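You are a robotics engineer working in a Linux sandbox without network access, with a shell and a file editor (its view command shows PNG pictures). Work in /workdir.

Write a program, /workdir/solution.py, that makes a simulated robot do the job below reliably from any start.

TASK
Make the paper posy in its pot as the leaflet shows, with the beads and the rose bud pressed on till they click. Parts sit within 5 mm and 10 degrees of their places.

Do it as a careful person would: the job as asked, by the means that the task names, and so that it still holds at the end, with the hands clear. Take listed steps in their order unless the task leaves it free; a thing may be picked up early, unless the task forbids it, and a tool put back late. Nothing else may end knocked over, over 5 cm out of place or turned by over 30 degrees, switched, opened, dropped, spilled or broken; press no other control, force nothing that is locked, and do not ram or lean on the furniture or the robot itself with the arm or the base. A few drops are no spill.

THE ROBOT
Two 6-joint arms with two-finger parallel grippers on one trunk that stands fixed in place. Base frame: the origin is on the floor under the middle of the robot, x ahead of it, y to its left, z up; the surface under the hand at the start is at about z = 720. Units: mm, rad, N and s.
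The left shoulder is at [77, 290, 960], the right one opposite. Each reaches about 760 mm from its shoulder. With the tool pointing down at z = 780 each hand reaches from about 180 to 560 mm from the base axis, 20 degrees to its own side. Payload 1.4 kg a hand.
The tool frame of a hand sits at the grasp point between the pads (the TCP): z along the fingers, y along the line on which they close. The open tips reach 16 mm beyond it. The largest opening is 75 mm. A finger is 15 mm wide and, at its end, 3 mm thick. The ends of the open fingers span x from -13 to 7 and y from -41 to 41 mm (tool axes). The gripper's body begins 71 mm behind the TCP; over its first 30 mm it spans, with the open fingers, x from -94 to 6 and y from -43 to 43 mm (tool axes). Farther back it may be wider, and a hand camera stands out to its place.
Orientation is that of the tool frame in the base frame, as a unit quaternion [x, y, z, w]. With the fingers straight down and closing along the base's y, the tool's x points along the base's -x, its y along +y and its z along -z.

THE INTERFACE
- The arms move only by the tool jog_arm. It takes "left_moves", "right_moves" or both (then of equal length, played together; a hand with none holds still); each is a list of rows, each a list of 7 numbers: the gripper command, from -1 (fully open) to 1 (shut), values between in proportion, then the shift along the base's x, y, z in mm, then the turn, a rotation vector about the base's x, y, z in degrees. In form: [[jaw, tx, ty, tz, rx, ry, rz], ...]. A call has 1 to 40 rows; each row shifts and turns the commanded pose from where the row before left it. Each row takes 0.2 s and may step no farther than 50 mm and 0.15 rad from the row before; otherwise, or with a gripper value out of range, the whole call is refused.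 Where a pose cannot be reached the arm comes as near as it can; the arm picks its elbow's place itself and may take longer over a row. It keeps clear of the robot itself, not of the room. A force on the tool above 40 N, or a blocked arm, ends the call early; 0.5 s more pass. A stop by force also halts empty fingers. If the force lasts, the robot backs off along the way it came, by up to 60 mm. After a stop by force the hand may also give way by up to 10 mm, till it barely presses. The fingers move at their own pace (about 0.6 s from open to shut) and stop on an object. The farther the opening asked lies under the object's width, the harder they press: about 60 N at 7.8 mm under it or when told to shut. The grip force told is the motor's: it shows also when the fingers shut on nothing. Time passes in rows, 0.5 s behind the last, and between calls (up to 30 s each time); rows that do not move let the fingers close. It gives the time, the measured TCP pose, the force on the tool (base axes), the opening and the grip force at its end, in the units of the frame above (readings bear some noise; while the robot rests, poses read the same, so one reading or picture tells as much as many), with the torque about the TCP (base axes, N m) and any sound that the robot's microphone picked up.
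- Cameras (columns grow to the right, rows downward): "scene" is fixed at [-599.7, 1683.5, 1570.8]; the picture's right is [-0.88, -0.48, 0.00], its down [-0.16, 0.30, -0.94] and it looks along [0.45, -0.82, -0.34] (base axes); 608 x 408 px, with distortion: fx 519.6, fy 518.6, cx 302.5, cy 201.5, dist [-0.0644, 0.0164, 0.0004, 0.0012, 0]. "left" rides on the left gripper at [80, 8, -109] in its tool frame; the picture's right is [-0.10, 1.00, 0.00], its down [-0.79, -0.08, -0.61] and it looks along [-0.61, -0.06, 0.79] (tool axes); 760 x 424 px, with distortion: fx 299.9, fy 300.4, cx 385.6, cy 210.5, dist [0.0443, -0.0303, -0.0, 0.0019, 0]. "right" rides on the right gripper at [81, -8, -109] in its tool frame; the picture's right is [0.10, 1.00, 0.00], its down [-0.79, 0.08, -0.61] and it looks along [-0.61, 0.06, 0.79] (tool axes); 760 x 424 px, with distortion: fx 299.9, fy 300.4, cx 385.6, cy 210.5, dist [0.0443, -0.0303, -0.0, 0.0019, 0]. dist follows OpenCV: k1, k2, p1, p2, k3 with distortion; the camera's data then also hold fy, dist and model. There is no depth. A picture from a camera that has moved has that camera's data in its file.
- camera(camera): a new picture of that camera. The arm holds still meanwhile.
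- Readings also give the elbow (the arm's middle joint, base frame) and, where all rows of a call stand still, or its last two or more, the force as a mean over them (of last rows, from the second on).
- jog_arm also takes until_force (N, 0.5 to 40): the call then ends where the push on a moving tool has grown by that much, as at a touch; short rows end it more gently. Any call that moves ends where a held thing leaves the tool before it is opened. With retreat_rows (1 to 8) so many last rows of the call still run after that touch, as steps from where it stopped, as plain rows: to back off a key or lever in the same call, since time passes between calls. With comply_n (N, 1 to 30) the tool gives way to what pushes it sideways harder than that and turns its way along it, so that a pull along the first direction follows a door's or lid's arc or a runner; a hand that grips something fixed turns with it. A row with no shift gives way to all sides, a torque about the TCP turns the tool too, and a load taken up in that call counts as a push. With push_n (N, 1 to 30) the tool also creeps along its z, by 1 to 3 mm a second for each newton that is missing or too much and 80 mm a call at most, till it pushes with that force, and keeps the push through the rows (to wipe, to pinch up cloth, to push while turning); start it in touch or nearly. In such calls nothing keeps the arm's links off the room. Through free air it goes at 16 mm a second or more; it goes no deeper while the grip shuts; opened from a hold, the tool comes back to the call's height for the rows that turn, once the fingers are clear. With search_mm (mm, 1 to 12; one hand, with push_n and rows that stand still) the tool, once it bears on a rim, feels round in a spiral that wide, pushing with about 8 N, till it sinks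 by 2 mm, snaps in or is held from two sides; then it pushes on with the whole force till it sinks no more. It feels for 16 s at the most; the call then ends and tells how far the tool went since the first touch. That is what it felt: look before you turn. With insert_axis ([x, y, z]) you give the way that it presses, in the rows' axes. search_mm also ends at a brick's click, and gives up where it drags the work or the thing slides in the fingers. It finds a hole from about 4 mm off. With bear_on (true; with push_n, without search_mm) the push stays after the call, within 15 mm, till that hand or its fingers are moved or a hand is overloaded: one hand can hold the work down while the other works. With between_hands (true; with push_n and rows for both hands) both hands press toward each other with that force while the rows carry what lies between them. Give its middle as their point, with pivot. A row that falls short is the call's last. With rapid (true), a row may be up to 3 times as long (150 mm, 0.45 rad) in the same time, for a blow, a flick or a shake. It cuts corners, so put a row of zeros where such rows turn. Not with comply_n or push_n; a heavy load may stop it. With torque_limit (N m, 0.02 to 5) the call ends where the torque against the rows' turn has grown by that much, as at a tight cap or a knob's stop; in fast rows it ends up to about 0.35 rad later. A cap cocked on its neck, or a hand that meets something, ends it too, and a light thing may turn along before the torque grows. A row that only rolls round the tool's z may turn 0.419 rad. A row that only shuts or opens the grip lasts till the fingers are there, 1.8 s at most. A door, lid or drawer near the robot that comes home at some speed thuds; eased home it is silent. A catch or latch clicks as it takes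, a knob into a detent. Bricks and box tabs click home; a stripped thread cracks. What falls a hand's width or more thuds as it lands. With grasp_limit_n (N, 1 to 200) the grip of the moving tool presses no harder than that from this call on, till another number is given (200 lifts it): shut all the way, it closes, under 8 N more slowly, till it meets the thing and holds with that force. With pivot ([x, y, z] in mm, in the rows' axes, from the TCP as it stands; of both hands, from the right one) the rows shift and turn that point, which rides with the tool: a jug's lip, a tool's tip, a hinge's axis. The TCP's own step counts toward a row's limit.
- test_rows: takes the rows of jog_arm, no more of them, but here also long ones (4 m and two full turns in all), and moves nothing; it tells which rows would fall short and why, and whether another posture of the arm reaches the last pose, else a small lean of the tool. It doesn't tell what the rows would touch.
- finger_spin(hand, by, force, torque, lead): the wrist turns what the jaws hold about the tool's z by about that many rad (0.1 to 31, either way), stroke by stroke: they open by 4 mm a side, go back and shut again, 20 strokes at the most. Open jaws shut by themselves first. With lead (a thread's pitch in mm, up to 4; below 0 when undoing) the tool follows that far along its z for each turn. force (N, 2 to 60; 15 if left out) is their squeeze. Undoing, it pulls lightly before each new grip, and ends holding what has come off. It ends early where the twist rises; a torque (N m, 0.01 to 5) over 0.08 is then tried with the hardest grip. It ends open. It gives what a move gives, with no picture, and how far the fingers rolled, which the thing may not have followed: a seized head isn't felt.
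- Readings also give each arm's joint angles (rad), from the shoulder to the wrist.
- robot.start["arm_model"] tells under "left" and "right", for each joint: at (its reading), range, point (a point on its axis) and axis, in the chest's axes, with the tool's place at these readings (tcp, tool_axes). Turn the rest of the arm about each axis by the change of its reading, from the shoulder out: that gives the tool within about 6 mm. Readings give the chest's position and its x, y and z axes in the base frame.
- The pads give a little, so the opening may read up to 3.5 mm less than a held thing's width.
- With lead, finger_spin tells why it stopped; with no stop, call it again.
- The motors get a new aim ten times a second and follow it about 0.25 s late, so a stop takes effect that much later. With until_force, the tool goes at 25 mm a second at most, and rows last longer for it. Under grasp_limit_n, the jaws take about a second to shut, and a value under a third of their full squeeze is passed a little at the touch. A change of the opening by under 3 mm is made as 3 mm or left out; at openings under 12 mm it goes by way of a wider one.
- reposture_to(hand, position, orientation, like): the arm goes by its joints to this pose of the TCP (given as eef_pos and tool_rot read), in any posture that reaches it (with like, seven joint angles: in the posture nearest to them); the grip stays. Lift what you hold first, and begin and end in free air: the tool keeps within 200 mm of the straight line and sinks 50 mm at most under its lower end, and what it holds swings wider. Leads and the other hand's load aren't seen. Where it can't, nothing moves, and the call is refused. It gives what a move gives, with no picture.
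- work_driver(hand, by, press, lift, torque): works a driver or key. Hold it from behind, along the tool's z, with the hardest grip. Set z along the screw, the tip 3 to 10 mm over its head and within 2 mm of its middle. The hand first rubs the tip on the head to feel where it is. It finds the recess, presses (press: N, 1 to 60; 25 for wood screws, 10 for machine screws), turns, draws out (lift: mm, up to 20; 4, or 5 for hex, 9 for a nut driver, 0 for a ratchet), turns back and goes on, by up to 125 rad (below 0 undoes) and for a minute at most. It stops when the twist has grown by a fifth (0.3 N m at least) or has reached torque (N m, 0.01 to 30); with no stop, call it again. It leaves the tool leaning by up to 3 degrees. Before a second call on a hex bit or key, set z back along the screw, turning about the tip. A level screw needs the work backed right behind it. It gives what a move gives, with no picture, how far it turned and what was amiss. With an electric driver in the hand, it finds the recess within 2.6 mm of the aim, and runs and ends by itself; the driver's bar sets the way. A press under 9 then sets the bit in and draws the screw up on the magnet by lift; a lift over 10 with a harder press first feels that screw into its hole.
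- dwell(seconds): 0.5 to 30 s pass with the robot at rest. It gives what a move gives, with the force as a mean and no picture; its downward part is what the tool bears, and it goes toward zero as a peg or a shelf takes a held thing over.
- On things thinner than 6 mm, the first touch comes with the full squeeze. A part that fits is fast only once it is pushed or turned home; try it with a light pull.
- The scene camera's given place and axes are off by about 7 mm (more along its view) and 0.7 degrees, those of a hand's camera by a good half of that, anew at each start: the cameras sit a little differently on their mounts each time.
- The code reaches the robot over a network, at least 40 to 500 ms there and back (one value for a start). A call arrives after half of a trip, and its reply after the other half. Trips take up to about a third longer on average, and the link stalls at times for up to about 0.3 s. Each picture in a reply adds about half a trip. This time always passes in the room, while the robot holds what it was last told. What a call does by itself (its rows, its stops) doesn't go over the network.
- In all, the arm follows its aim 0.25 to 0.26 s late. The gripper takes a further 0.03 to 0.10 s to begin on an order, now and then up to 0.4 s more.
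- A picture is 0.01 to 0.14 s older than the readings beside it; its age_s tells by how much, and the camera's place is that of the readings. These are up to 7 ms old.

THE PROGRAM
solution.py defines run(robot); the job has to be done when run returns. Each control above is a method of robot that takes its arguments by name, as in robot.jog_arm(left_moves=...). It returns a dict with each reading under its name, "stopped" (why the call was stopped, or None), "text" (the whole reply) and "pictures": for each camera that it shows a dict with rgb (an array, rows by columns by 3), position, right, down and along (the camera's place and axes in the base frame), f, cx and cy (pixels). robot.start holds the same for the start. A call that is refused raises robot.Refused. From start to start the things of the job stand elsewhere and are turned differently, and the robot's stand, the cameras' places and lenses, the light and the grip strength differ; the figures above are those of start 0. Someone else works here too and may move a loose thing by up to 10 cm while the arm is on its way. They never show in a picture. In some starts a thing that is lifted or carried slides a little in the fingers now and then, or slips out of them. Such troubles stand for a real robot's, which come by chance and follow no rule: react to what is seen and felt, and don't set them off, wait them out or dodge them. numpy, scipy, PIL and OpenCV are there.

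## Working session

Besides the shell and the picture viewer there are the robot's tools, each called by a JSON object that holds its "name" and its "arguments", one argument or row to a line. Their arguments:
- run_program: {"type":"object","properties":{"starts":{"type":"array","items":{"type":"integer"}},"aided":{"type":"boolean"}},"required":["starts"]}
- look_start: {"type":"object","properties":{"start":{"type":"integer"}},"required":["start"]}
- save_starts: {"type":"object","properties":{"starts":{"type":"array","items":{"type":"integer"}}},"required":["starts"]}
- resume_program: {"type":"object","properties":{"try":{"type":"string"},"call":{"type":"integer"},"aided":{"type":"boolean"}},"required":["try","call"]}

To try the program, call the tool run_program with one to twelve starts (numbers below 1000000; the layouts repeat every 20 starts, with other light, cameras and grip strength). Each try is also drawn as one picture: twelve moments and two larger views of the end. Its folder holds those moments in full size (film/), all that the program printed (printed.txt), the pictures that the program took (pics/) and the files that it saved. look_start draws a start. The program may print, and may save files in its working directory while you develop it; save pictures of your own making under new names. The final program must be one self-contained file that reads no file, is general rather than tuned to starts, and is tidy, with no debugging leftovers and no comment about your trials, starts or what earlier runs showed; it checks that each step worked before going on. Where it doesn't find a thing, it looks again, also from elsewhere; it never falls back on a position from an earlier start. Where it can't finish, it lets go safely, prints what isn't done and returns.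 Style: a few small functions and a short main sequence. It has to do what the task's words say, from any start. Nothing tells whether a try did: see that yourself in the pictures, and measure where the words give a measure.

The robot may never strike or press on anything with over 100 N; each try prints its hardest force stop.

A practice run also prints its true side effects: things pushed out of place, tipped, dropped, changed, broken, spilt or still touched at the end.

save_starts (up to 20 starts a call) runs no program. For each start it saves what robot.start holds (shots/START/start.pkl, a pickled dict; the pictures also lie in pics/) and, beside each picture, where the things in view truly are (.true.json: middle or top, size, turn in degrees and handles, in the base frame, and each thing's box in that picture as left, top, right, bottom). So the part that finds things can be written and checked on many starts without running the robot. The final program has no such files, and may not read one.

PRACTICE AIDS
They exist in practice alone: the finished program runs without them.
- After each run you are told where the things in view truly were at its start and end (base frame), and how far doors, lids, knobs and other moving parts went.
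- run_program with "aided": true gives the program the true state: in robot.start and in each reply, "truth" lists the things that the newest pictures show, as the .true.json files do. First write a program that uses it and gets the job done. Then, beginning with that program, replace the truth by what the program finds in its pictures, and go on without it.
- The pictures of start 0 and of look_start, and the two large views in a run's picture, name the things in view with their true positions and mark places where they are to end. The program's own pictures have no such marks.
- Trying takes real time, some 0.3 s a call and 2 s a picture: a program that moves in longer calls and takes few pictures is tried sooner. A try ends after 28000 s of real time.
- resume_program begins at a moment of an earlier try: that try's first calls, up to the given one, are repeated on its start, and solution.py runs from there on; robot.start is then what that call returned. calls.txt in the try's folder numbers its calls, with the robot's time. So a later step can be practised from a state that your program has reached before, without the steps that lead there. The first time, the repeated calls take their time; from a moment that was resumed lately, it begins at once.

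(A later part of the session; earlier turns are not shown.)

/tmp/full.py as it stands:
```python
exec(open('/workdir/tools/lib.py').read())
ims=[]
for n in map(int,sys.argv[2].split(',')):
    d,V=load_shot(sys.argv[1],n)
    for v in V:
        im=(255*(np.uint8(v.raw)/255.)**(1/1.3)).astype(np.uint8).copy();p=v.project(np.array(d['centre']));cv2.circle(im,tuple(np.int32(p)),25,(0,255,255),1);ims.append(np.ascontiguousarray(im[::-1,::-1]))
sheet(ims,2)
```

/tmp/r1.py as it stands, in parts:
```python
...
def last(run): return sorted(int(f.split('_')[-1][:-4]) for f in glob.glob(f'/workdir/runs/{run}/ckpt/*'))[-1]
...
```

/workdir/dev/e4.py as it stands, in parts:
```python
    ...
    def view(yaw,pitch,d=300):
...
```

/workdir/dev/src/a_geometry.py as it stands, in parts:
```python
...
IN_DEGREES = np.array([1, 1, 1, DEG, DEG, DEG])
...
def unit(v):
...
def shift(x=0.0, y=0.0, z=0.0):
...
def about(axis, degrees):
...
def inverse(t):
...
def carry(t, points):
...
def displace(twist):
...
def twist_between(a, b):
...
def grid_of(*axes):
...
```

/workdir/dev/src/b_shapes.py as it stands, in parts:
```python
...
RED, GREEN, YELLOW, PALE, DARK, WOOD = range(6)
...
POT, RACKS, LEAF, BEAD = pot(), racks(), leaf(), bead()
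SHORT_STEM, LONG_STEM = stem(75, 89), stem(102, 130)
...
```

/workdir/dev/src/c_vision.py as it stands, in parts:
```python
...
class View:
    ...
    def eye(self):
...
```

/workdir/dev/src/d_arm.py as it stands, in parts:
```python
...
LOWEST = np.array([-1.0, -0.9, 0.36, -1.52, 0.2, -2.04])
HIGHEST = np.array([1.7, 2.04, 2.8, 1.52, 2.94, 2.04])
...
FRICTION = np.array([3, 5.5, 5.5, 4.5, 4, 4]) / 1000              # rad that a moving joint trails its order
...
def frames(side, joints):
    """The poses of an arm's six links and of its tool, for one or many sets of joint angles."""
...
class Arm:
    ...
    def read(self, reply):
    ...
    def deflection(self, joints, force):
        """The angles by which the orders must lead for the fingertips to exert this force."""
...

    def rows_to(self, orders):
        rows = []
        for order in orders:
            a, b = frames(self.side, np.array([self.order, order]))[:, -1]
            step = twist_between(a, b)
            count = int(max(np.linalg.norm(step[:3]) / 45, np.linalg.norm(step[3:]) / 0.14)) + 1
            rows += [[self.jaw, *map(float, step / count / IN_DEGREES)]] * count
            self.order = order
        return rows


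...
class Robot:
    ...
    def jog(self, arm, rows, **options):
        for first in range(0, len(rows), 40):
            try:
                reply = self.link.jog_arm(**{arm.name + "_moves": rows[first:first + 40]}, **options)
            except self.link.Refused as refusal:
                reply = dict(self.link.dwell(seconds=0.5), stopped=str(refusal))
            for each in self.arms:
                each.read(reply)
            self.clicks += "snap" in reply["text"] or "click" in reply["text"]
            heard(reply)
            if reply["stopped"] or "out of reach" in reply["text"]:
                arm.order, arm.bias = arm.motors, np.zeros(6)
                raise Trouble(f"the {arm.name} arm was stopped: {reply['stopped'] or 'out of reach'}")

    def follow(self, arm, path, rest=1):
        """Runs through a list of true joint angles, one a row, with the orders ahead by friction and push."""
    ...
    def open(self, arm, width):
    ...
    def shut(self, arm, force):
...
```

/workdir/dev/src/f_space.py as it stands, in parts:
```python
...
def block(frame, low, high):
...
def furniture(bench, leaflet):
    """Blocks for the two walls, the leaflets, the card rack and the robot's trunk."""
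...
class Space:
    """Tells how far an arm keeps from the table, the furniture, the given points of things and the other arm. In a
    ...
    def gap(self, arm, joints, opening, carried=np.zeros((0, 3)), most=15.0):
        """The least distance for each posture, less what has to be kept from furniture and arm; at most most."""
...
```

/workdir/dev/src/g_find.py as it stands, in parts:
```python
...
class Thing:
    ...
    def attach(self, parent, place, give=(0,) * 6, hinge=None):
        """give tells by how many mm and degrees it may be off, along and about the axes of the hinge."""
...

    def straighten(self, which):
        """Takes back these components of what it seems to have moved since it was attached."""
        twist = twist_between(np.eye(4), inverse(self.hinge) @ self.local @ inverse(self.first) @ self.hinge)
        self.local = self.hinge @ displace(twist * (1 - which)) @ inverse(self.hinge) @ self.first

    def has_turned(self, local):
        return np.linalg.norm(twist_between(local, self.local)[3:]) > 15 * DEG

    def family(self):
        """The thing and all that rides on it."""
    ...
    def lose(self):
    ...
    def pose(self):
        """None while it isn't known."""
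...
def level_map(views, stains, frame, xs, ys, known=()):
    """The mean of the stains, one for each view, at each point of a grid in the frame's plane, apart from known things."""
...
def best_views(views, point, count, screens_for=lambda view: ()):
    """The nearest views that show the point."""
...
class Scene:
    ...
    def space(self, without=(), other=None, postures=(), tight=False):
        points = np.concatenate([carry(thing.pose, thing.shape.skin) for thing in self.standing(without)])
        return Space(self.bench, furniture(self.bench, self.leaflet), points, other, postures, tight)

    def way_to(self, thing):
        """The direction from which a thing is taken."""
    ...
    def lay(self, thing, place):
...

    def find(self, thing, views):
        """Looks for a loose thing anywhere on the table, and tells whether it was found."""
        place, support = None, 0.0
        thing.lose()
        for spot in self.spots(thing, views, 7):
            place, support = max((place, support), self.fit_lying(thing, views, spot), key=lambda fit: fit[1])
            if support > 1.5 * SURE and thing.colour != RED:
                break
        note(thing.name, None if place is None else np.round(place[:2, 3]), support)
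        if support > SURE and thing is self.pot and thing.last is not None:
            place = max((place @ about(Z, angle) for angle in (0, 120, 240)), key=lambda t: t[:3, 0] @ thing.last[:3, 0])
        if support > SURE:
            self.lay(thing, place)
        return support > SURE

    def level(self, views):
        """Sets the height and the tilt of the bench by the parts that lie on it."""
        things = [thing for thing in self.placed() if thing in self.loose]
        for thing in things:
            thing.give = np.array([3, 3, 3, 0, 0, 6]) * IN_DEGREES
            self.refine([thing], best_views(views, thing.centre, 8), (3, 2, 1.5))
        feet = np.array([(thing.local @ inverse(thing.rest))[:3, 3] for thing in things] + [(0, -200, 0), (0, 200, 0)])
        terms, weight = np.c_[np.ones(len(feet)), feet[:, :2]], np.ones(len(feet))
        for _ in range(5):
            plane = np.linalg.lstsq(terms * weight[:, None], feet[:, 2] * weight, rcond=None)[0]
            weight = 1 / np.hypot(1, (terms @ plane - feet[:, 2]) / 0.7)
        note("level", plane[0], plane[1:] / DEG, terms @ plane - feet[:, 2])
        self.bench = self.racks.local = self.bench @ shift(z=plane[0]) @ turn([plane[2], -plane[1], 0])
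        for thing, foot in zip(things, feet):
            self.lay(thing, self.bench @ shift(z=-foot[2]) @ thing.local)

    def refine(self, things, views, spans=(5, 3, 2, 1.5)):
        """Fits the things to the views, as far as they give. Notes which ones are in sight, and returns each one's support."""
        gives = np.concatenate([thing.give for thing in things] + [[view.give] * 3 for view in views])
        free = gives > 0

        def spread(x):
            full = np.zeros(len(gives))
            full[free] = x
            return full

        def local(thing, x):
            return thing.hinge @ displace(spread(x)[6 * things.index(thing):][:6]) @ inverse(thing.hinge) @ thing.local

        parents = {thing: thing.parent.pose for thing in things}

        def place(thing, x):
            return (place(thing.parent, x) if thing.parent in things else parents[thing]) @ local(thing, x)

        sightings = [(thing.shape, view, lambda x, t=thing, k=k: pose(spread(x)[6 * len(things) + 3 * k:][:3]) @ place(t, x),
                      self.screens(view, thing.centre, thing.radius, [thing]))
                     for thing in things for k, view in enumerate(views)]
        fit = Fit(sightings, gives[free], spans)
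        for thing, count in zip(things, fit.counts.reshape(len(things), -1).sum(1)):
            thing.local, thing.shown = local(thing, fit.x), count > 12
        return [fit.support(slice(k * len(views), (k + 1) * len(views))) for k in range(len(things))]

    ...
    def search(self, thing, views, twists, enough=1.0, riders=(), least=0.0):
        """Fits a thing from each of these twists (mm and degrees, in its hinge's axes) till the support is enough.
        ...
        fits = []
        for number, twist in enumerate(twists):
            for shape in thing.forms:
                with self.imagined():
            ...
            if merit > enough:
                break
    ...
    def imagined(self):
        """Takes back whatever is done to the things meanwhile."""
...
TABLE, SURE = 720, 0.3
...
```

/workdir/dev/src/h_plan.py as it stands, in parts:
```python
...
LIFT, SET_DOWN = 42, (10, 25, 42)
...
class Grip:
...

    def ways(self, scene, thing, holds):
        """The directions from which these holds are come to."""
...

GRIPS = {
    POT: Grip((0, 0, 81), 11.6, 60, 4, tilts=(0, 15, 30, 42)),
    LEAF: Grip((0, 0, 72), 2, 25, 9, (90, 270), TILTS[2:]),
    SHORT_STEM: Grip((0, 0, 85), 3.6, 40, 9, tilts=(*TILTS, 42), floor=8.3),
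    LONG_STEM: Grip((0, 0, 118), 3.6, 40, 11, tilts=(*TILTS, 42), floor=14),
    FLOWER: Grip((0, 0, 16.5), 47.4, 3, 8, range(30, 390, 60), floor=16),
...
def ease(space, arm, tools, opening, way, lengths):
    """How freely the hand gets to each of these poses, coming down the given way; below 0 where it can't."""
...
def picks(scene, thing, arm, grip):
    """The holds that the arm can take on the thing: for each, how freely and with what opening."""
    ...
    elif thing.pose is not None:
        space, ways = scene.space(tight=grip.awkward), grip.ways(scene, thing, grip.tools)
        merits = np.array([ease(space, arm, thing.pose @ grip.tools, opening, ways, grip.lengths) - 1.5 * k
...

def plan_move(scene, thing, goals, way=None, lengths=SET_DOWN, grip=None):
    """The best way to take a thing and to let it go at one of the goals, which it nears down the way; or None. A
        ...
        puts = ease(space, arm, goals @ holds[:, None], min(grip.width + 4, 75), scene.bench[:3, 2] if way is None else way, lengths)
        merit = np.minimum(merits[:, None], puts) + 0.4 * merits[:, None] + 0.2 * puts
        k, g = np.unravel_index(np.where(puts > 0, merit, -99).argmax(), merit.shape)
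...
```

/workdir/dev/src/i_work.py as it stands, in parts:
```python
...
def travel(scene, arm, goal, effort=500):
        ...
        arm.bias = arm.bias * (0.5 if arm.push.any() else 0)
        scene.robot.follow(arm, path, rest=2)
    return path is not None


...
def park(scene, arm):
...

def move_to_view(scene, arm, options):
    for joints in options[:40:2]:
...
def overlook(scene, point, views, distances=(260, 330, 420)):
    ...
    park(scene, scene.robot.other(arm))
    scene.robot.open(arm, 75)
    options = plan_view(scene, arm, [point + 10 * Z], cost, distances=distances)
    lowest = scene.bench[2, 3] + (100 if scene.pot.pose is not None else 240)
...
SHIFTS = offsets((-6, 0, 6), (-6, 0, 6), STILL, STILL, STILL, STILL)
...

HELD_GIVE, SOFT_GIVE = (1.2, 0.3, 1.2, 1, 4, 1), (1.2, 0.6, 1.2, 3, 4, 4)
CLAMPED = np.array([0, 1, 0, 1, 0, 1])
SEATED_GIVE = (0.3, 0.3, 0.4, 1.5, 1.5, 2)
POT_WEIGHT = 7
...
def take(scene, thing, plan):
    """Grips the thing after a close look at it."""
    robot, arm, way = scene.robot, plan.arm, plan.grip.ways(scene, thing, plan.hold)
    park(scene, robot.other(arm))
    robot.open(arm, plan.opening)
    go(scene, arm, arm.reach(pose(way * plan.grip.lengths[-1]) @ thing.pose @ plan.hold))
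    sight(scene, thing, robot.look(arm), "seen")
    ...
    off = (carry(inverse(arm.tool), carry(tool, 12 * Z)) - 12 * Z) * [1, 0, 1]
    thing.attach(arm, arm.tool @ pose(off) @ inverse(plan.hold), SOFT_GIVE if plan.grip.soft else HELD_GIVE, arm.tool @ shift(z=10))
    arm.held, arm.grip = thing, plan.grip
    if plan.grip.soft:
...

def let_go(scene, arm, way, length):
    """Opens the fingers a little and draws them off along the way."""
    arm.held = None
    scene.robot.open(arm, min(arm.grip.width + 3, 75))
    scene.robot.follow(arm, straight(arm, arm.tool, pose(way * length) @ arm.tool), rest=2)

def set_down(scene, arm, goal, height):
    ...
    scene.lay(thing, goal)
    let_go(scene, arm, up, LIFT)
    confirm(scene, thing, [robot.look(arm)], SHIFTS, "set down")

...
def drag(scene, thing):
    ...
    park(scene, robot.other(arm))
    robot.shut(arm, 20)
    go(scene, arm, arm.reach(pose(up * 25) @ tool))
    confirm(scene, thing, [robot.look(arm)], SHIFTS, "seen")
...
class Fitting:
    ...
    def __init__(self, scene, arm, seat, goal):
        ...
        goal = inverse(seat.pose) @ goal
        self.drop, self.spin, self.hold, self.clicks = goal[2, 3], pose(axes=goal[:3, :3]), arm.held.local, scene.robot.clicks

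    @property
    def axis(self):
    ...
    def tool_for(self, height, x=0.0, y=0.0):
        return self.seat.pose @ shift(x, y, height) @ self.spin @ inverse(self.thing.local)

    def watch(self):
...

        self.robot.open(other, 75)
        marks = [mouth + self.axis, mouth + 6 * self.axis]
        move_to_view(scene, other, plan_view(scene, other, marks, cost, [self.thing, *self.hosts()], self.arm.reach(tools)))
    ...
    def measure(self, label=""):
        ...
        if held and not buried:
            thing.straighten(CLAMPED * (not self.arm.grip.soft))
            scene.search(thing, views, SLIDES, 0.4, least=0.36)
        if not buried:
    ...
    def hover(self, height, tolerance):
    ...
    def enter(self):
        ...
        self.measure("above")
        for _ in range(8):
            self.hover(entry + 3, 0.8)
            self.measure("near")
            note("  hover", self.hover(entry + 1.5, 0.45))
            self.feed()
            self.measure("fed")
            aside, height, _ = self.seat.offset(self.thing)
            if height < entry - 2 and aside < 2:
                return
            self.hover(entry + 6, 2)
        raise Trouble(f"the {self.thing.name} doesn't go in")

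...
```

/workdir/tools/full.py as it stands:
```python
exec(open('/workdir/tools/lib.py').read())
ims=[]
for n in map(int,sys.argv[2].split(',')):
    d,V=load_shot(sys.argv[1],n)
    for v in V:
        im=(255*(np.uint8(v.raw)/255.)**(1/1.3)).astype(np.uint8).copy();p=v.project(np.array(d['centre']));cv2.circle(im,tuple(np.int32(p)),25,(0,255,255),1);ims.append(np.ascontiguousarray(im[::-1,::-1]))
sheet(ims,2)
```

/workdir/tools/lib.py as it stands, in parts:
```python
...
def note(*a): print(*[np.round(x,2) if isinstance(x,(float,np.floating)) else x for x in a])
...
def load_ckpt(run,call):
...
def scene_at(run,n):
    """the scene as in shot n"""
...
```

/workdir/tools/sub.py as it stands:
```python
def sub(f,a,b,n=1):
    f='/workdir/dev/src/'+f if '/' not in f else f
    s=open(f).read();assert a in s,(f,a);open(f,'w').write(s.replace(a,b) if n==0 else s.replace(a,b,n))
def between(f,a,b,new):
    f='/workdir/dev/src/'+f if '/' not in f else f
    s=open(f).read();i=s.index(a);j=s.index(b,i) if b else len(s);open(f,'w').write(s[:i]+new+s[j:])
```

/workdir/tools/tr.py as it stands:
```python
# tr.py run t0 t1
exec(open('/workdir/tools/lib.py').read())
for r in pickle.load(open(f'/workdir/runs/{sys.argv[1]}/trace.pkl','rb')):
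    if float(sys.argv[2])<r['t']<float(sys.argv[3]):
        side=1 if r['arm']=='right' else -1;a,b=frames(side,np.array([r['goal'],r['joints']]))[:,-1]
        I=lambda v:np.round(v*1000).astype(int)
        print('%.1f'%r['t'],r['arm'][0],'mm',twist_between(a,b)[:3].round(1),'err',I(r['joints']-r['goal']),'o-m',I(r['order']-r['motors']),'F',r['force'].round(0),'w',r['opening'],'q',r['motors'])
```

```bash
cd /workdir; export OMP_NUM_THREADS=1 OPENBLAS_NUM_THREADS=1; python tools/full.py 028_start28 117,118; python tools/tr.py 028_start28 1241 1272 | cut -c1-200; python - <<'E'
exec(open('/workdir/tools/lib.py').read())
sc=load_ckpt('028_start28',721);print(sc.robot.left.errors[0],LOWEST,HIGHEST)
E
```

```text
1247.6 r mm [1.  0.2 1.8] err [  0   7 -12   5  -1   5] o-m [ -2 -11  17  -8   5  -2] F [0. 1. 0.] w 19.1 q [-0.19 -0.42  1.48  1.32  1.55  0.01]
1259.7 l mm [ 2.5 -2.9  5.4] err [  0  13 -46  21  -5  10] o-m [  2  -9  42 -25   2 -13] F [ 2. -0.  2.] w 32.0 q [ 0.51  1.34  0.46  1.06  1.51 -0.32]
1265.6 l mm [-3.7 -0.5 -1.3] err [  3  13 -23  27  -3   5] o-m [ -5 -17  27 -27   0  -8] F [-8.  4.  0.] w 32.0 q [ 0.5   1.21  0.59  1.07  1.5  -0.32]
1270.1 l mm [-0.6 -1.7  3.8] err [ 3 -6 -4  8  0  2] o-m [ -1   1   8 -11   3   2] F [-1.  1. -1.] w 32.0 q [0.55 1.14 0.87 0.75 1.84 0.4 ]
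[-0.01  0.01 -0.01 -0.06 -0.05  0.07] [-1.   -0.9   0.36 -1.52  0.2  -2.04] [1.7  2.04 2.8  1.52 2.94 2.04]
```

View /workdir/view/a.png

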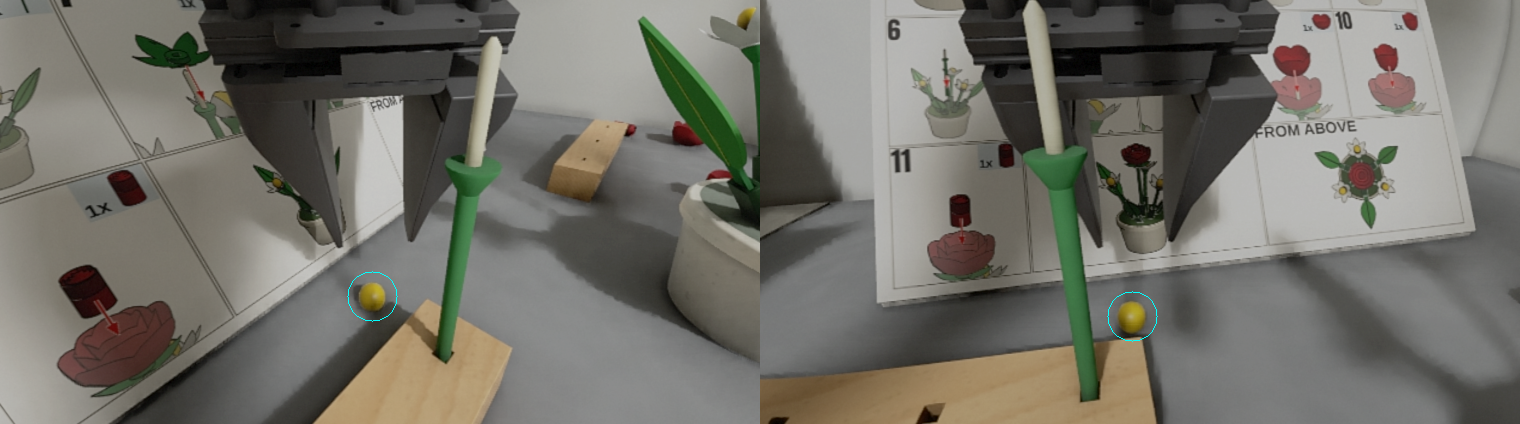

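```bash
cd /workdir; export OMP_NUM_THREADS=1 OPENBLAS_NUM_THREADS=1; cat > /tmp/ed.py <<'E'
exec(open('/workdir/tools/sub.py').read())
# A: safe opening
sub('i_work.py','def move_to_view(','''def spread(scene, arm, width):
    """Sets the opening of an empty hand; at home if the fingers would come near something where they are."""
    if abs(width - arm.opening) > 2:
        space = scene.space()
        if min(space.gap(arm, arm.joints, opening)[0] for opening in np.linspace(arm.opening, width, 6)) < 8:
            park(scene, arm)
    scene.robot.open(arm, width)


def move_to_view(''')
sub('i_work.py','    scene.robot.open(arm, 75)\n    options','    spread(scene, arm, 75)\n    options')
sub('i_work.py','    robot.open(arm, plan.opening)\n','    spread(scene, arm, plan.opening)\n')
sub('i_work.py','    robot.shut(arm, 20)\n','    spread(scene, arm, 0)\n    robot.shut(arm, 20)\n')
sub('i_work.py','        self.robot.open(other, 75)\n','        spread(scene, other, 75)\n')
# B: resync
sub('i_work.py','''        scene.robot.follow(arm, path, rest=2)
    return''','''        scene.robot.follow(arm, path, rest=2)
        arm.take_bearings()
    return''')
sub('d_arm.py','    def rows_to(self, orders):','''    def take_bearings(self):
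        """Corrects the order that the arm is thought to have by where it has come to rest in free air."""
        off = self.motors + 0.8 * FRICTION * self.heading + self.deflection(self.joints, self.push) - self.order
        miss = np.linalg.norm(twist_between(*frames(self.side, np.array([self.order, self.order + off]))[:, -1])[:3])
        note("  bearings", miss) if miss > 6 else None
        self.order = self.order + off * (1 if miss > 15 else 0 if self.push.any() else 0.35)

    def rows_to(self, orders):''')
sub('d_arm.py','''                arm.order, arm.bias = arm.motors, np.zeros(6)
''','''                load = np.clip(-arm.force[2], 0, max(arm.push[2], 0))
                arm.order, arm.bias = arm.motors + arm.deflection(arm.joints, load * Z), np.zeros(6)
''')
# C: release on the table
between('h_plan.py','    def ways(self','GRIPS = {','''    def ways(self, way, tools):
        """The directions from which the hand comes to these poses, for a part that comes away along the given one."""
        _, across, along = np.moveaxis(tools[..., :3, :3], -1, 0)
        return unit(way - across * (across @ way)[..., None] - along) if self.awkward else way


''')
sub('h_plan.py','grip.ways(scene, thing, grip.tools)','grip.ways(scene.way_to(thing), thing.pose @ grip.tools)')
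between('h_plan.py','def plan_move(','        merit = np.minimum(merits[:, None], puts)','''def plan_move(scene, thing, goals, way=None, lengths=None, grip=None):
    """The best way to take a thing and to let it go at one of the goals, which it nears down the way or which are on
    the table; or None. A thing whose pose isn't known counts as free to take."""
    grip, best = grip or GRIPS[thing.form], None
    space = scene.space([thing], tight=grip.awkward)
    for arm in scene.robot.arms:
        holds, merits, openings = picks(scene, thing, arm, grip)
        if not len(holds):
            continue
        tools = goals @ holds[:, None]
        if way is None:
            puts = ease(space, arm, tools, grip.width + 10, grip.ways(scene.bench[:3, 2], tools), grip.lengths)
        else:
            puts = ease(space, arm, tools, grip.width + 4, way, lengths)
''')
sub('i_work.py','plan.grip.ways(scene, thing, plan.hold)','plan.grip.ways(scene.way_to(thing), thing.pose @ plan.hold)',0)
sub('i_work.py','''def let_go(scene, arm, way, length):
    """Opens the fingers a little and draws them off along the way."""
    arm.held = None
    scene.robot.open(arm, min(arm.grip.width + 3, 75))
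''','''def let_go(scene, arm, way, length, spare=3):
    """Opens the fingers a little and draws them off along the way."""
    arm.held = None
    scene.robot.open(arm, arm.grip.width + spare)
''')
sub('i_work.py','    let_go(scene, arm, up, LIFT)\n','    let_go(scene, arm, arm.grip.ways(up, arm.tool), arm.grip.lengths[-1], 9)\n')
# E: anchored fits
sub('i_work.py','''HELD_GIVE, SOFT_GIVE = (1.2, 0.3, 1.2, 1, 4, 1), (1.2, 0.6, 1.2, 3, 4, 4)
CLAMPED = np.array([0, 1, 0, 1, 0, 1])
''','''HELD_GIVE, SOFT_GIVE, BALL_GIVE = (1.2, 0.3, 1.2, 0.4, 4, 1), (1.2, 0.6, 1.2, 3, 4, 4), (1.2, 0.3, 1.2, 0, 0, 0)
''')
sub('i_work.py','''    thing.attach(arm, arm.tool @ pose(off) @ inverse(plan.hold), SOFT_GIVE if plan.grip.soft else HELD_GIVE, arm.tool @ shift(z=10))
''','''    give = SOFT_GIVE if plan.grip.soft else BALL_GIVE if thing.form is BEAD else HELD_GIVE
    thing.attach(arm, arm.tool @ pose(off) @ inverse(plan.hold), give, arm.tool @ shift(z=10))
''')
sub('i_work.py','''            thing.straighten(CLAMPED * (not self.arm.grip.soft))
''','')
between('g_find.py','    def straighten(','    def has_turned','''    def straighten(self):
        """Takes back what a firmly held thing seems to have moved in the ways that the fingers don't allow."""
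        if isinstance(self.parent, Arm) and not self.parent.grip.soft:
            twist = twist_between(np.eye(4), inverse(self.hinge) @ self.local @ inverse(self.first) @ self.hinge)
            self.local = self.hinge @ displace(twist * [1, 0, 1, 0, 1, 0]) @ inverse(self.hinge) @ self.first

''')
sub('g_find.py','''        gives = np.concatenate([thing.give''','''        for thing in things:
            thing.straighten()
        gives = np.concatenate([thing.give''')
sub('g_find.py','''        for number, twist in enumerate(twists):
''','''        for number, twist in enumerate(twists[~twists[:, thing.give == 0].any(1)]):
''')
sub('i_work.py','''        for _ in range(8):
            self.hover(entry + 3, 0.8)
            self.measure("near")
            note("  hover", self.hover(entry + 1.5, 0.45))
''','''        for self.aim in [(0, 0), (0, 0), (1.2, 0), (-1.2, 0), (0, 1.2), (0, -1.2)]:
            self.hover(entry + 3, 0.8)
            self.measure("near")
            note("  hover", self.hover(entry + 1.5, 0.45))
''')
sub('i_work.py','''            if height < entry - 2 and aside < 2:
                return
''','''            if height < entry - 2 and aside < 2:
                self.aim = (0, 0)
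                return
''')
sub('i_work.py','''        return self.seat.pose @ shift(x, y, height) @ self.spin''','''        return self.seat.pose @ shift(*self.aim) @ shift(x, y, height) @ self.spin''')
sub('i_work.py','''arm.held.local, scene.robot.clicks
''','''arm.held.local, scene.robot.clicks
        self.aim = (0, 0)
''')
# D: loaded pot
sub('g_find.py','''        return Space(self.bench, furniture(self.bench, self.leaflet), points, other, postures, tight)
''','''        blocks = furniture(self.bench, self.leaflet)
        if self.pot.pose is None and self.pot.last is not None:
            blocks.append(block(self.pot.last, (-190, -190, -400), (190, 190, 205 if self.pot.family()[1:] else 90)))
        return Space(self.bench, blocks, points, other, postures, tight)
''')
sub('g_find.py','''    def find(self, thing, views):
        """Looks for a loose thing anywhere on the table, and tells whether it was found."""
        place, support = None, 0.0
        thing.lose()
''','''    def find_posy(self, views):
        """Looks for the pot by its green and that of the leaves and stems in it, and tells whether it was found."""
        pot, xs, ys = self.pot, np.arange(-240, 290, 3.0), np.arange(-410, 355, 3.0)
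        with self.imagined():
            self.lay(pot, np.eye(4))
            points = np.concatenate([carry(thing.pose, thing.form.skin) for thing in pot.family()
                                     if thing.form in (POT, LEAF, SHORT_STEM, LONG_STEM)])
        points = points[points[:, 2] > 62][::9]
        layers = np.int32(points[:, 2] / 8)
        maps = {k: np.pad(level_map(views, [view.maps[GREEN] for view in views], self.bench @ shift(z=8 * k + 4), xs, ys), 50)
                for k in set(layers)}
        guesses = []
        for angle in range(-180, 180, 5):
            attitude = inverse(self.bench)[:3, :3] @ (pot.last @ about(Z, angle))[:3, :3]
            cells = np.int32((points @ attitude.T)[:, :2] / 3 + 50.5)
            scores = sum(maps[k][i:i + len(xs), j:j + len(ys)] for k, (i, j) in zip(layers, cells))
            spot = grid_of(xs, ys).reshape(-1, 2)[scores.argmax()]
            guesses.append((scores.max() * (1 - abs(angle) / 2000), self.bench @ pose((*spot, 0), attitude)))
        self.lay(pot, max(guesses, key=lambda guess: guess[0])[1])
        support = self.search(pot, best_views(views, pot.centre, 4), SHIFTS, 0.4)
        note("posy", pot.pose[:3, 3], support)
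        if support < SURE:
            pot.local = None
        return support >= SURE

    def find(self, thing, views):
        """Looks for a loose thing anywhere on the table, and tells whether it was found."""
        place, support = None, 0.0
        thing.lose()
        if thing is self.pot and thing.family()[1:]:
            return self.find_posy(views)
''')
sub('g_find.py','''        if support > SURE and thing is self.pot and thing.last is not None:
            place = max((place @ about(Z, angle) for angle in (0, 120, 240)), key=lambda t: t[:3, 0] @ thing.last[:3, 0])
''','')
E
python /tmp/ed.py; cat > /tmp/posy.py <<'E'
exec(open('/workdir/tools/lib.py').read())
import json
print(sorted(os.listdir('/workdir/runs/028_start47/pics'))[-30:])
for run,ns in (('028_start47',(93,95)),('028_start21',(30,60,100,150))):
  for n in ns:
    sc,V=scene_at(run,n)
    if sc.pot.parent is not sc.racks: continue
    true=sc.pot.pose;sc.lay(sc.pot,shift(60,-50)@true@about(Z,25));t0=time.time();ok=sc.find(sc.pot,V)
    print(run,n,len(V),len(sc.pot.family()),ok,ok and twist_between(true,sc.pot.pose)/IN_DEGREES,time.time()-t0)
E
python /tmp/posy.py
```

```text
['635_left.json', '635_left.png', '636_right.json', '636_right.png', '643_right.json', '643_right.png', '646_right.json', '646_right.png', '649_right.json', '649_right.png', '652_right.json', '652_right.png', '656_right.json', '656_right.png', '659_right.json', '659_right.png', '663_right.json', '663_right.png', '667_right.json', '667_right.png', '670_right.json', '670_right.png', '673_right.json', '673_right.png', '677_right.json', '677_right.png', '681_left.json', '681_left.png', '690_left.json', '690_left.png']
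posy [380.15 -83.84 716.09] 0.47
028_start47 93 2 11 True [ 0.06  0.05 -0.19  0.   -0.    0.08] 0.8961186408996582
posy [379.67 -83.55 716.03] 0.48
028_start47 95 2 12 True [-0.13  0.14 -0.17  0.   -0.    0.22] 0.6957385540008545
posy [370.78 -70.62 712.2 ] 0.46
028_start21 30 2 2 True [-0.05 -0.1   0.07 -0.   -0.   -0.01] 0.5226099491119385
posy [370.48 -69.31 712.95] 0.47
028_start21 60 2 6 True [-0.03  0.   -0.    0.    0.    0.01] 0.7133660316467285
posy [400.97 -77.07 711.96] 0.06
028_start21 100 1 11 False False 1.433171033859253
posy [370.39 -69.88 713.1 ] 0.48
028_start21 150 2 17 True [-0.08  0.01  0.12 -0.   -0.   -0.01] 1.0211913585662842
```

```bash
cd /workdir && wc -l dev/src/*.py dev/debug.py && cat tools/build.sh tools/dryall.sh
```

```text
    77 dev/src/a_geometry.py
   134 dev/src/b_shapes.py
   221 dev/src/c_vision.py
   241 dev/src/d_arm.py
   141 dev/src/e_calibrate.py
   180 dev/src/f_space.py
   351 dev/src/g_find.py
   289 dev/src/h_plan.py
   460 dev/src/i_work.py
   207 dev/src/j_job.py
    98 dev/debug.py
  2399 total
#!/bin/bash
# build.sh [run call]  -> dev solution; with arguments also sets the checkpoint to resume from
cd /workdir; cat dev/src/*.py dev/debug.py $EXTRA > solution.py; python3 -m py_compile solution.py
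if [ -n "$1" ]; then ls /workdir/runs/$1/ckpt/*_$2.pkl | tee dev/resume.txt; fi
#!/bin/bash
# dry run of all 20 layouts -> /tmp/dryA.txt, /tmp/dryB.txt
cd /workdir; export OMP_NUM_THREADS=1 OPENBLAS_NUM_THREADS=1
python tools/dry.py 2 5 9 3 0 1 6 7 8 10 > /tmp/dryA.txt 2>&1 &
python tools/dry.py 4 13 16 021_start11: 022_start12: 020_start14: 020_start15: 020_start17: 020_start18: 020_start19: > /tmp/dryB.txt 2>&1 &
wait
```

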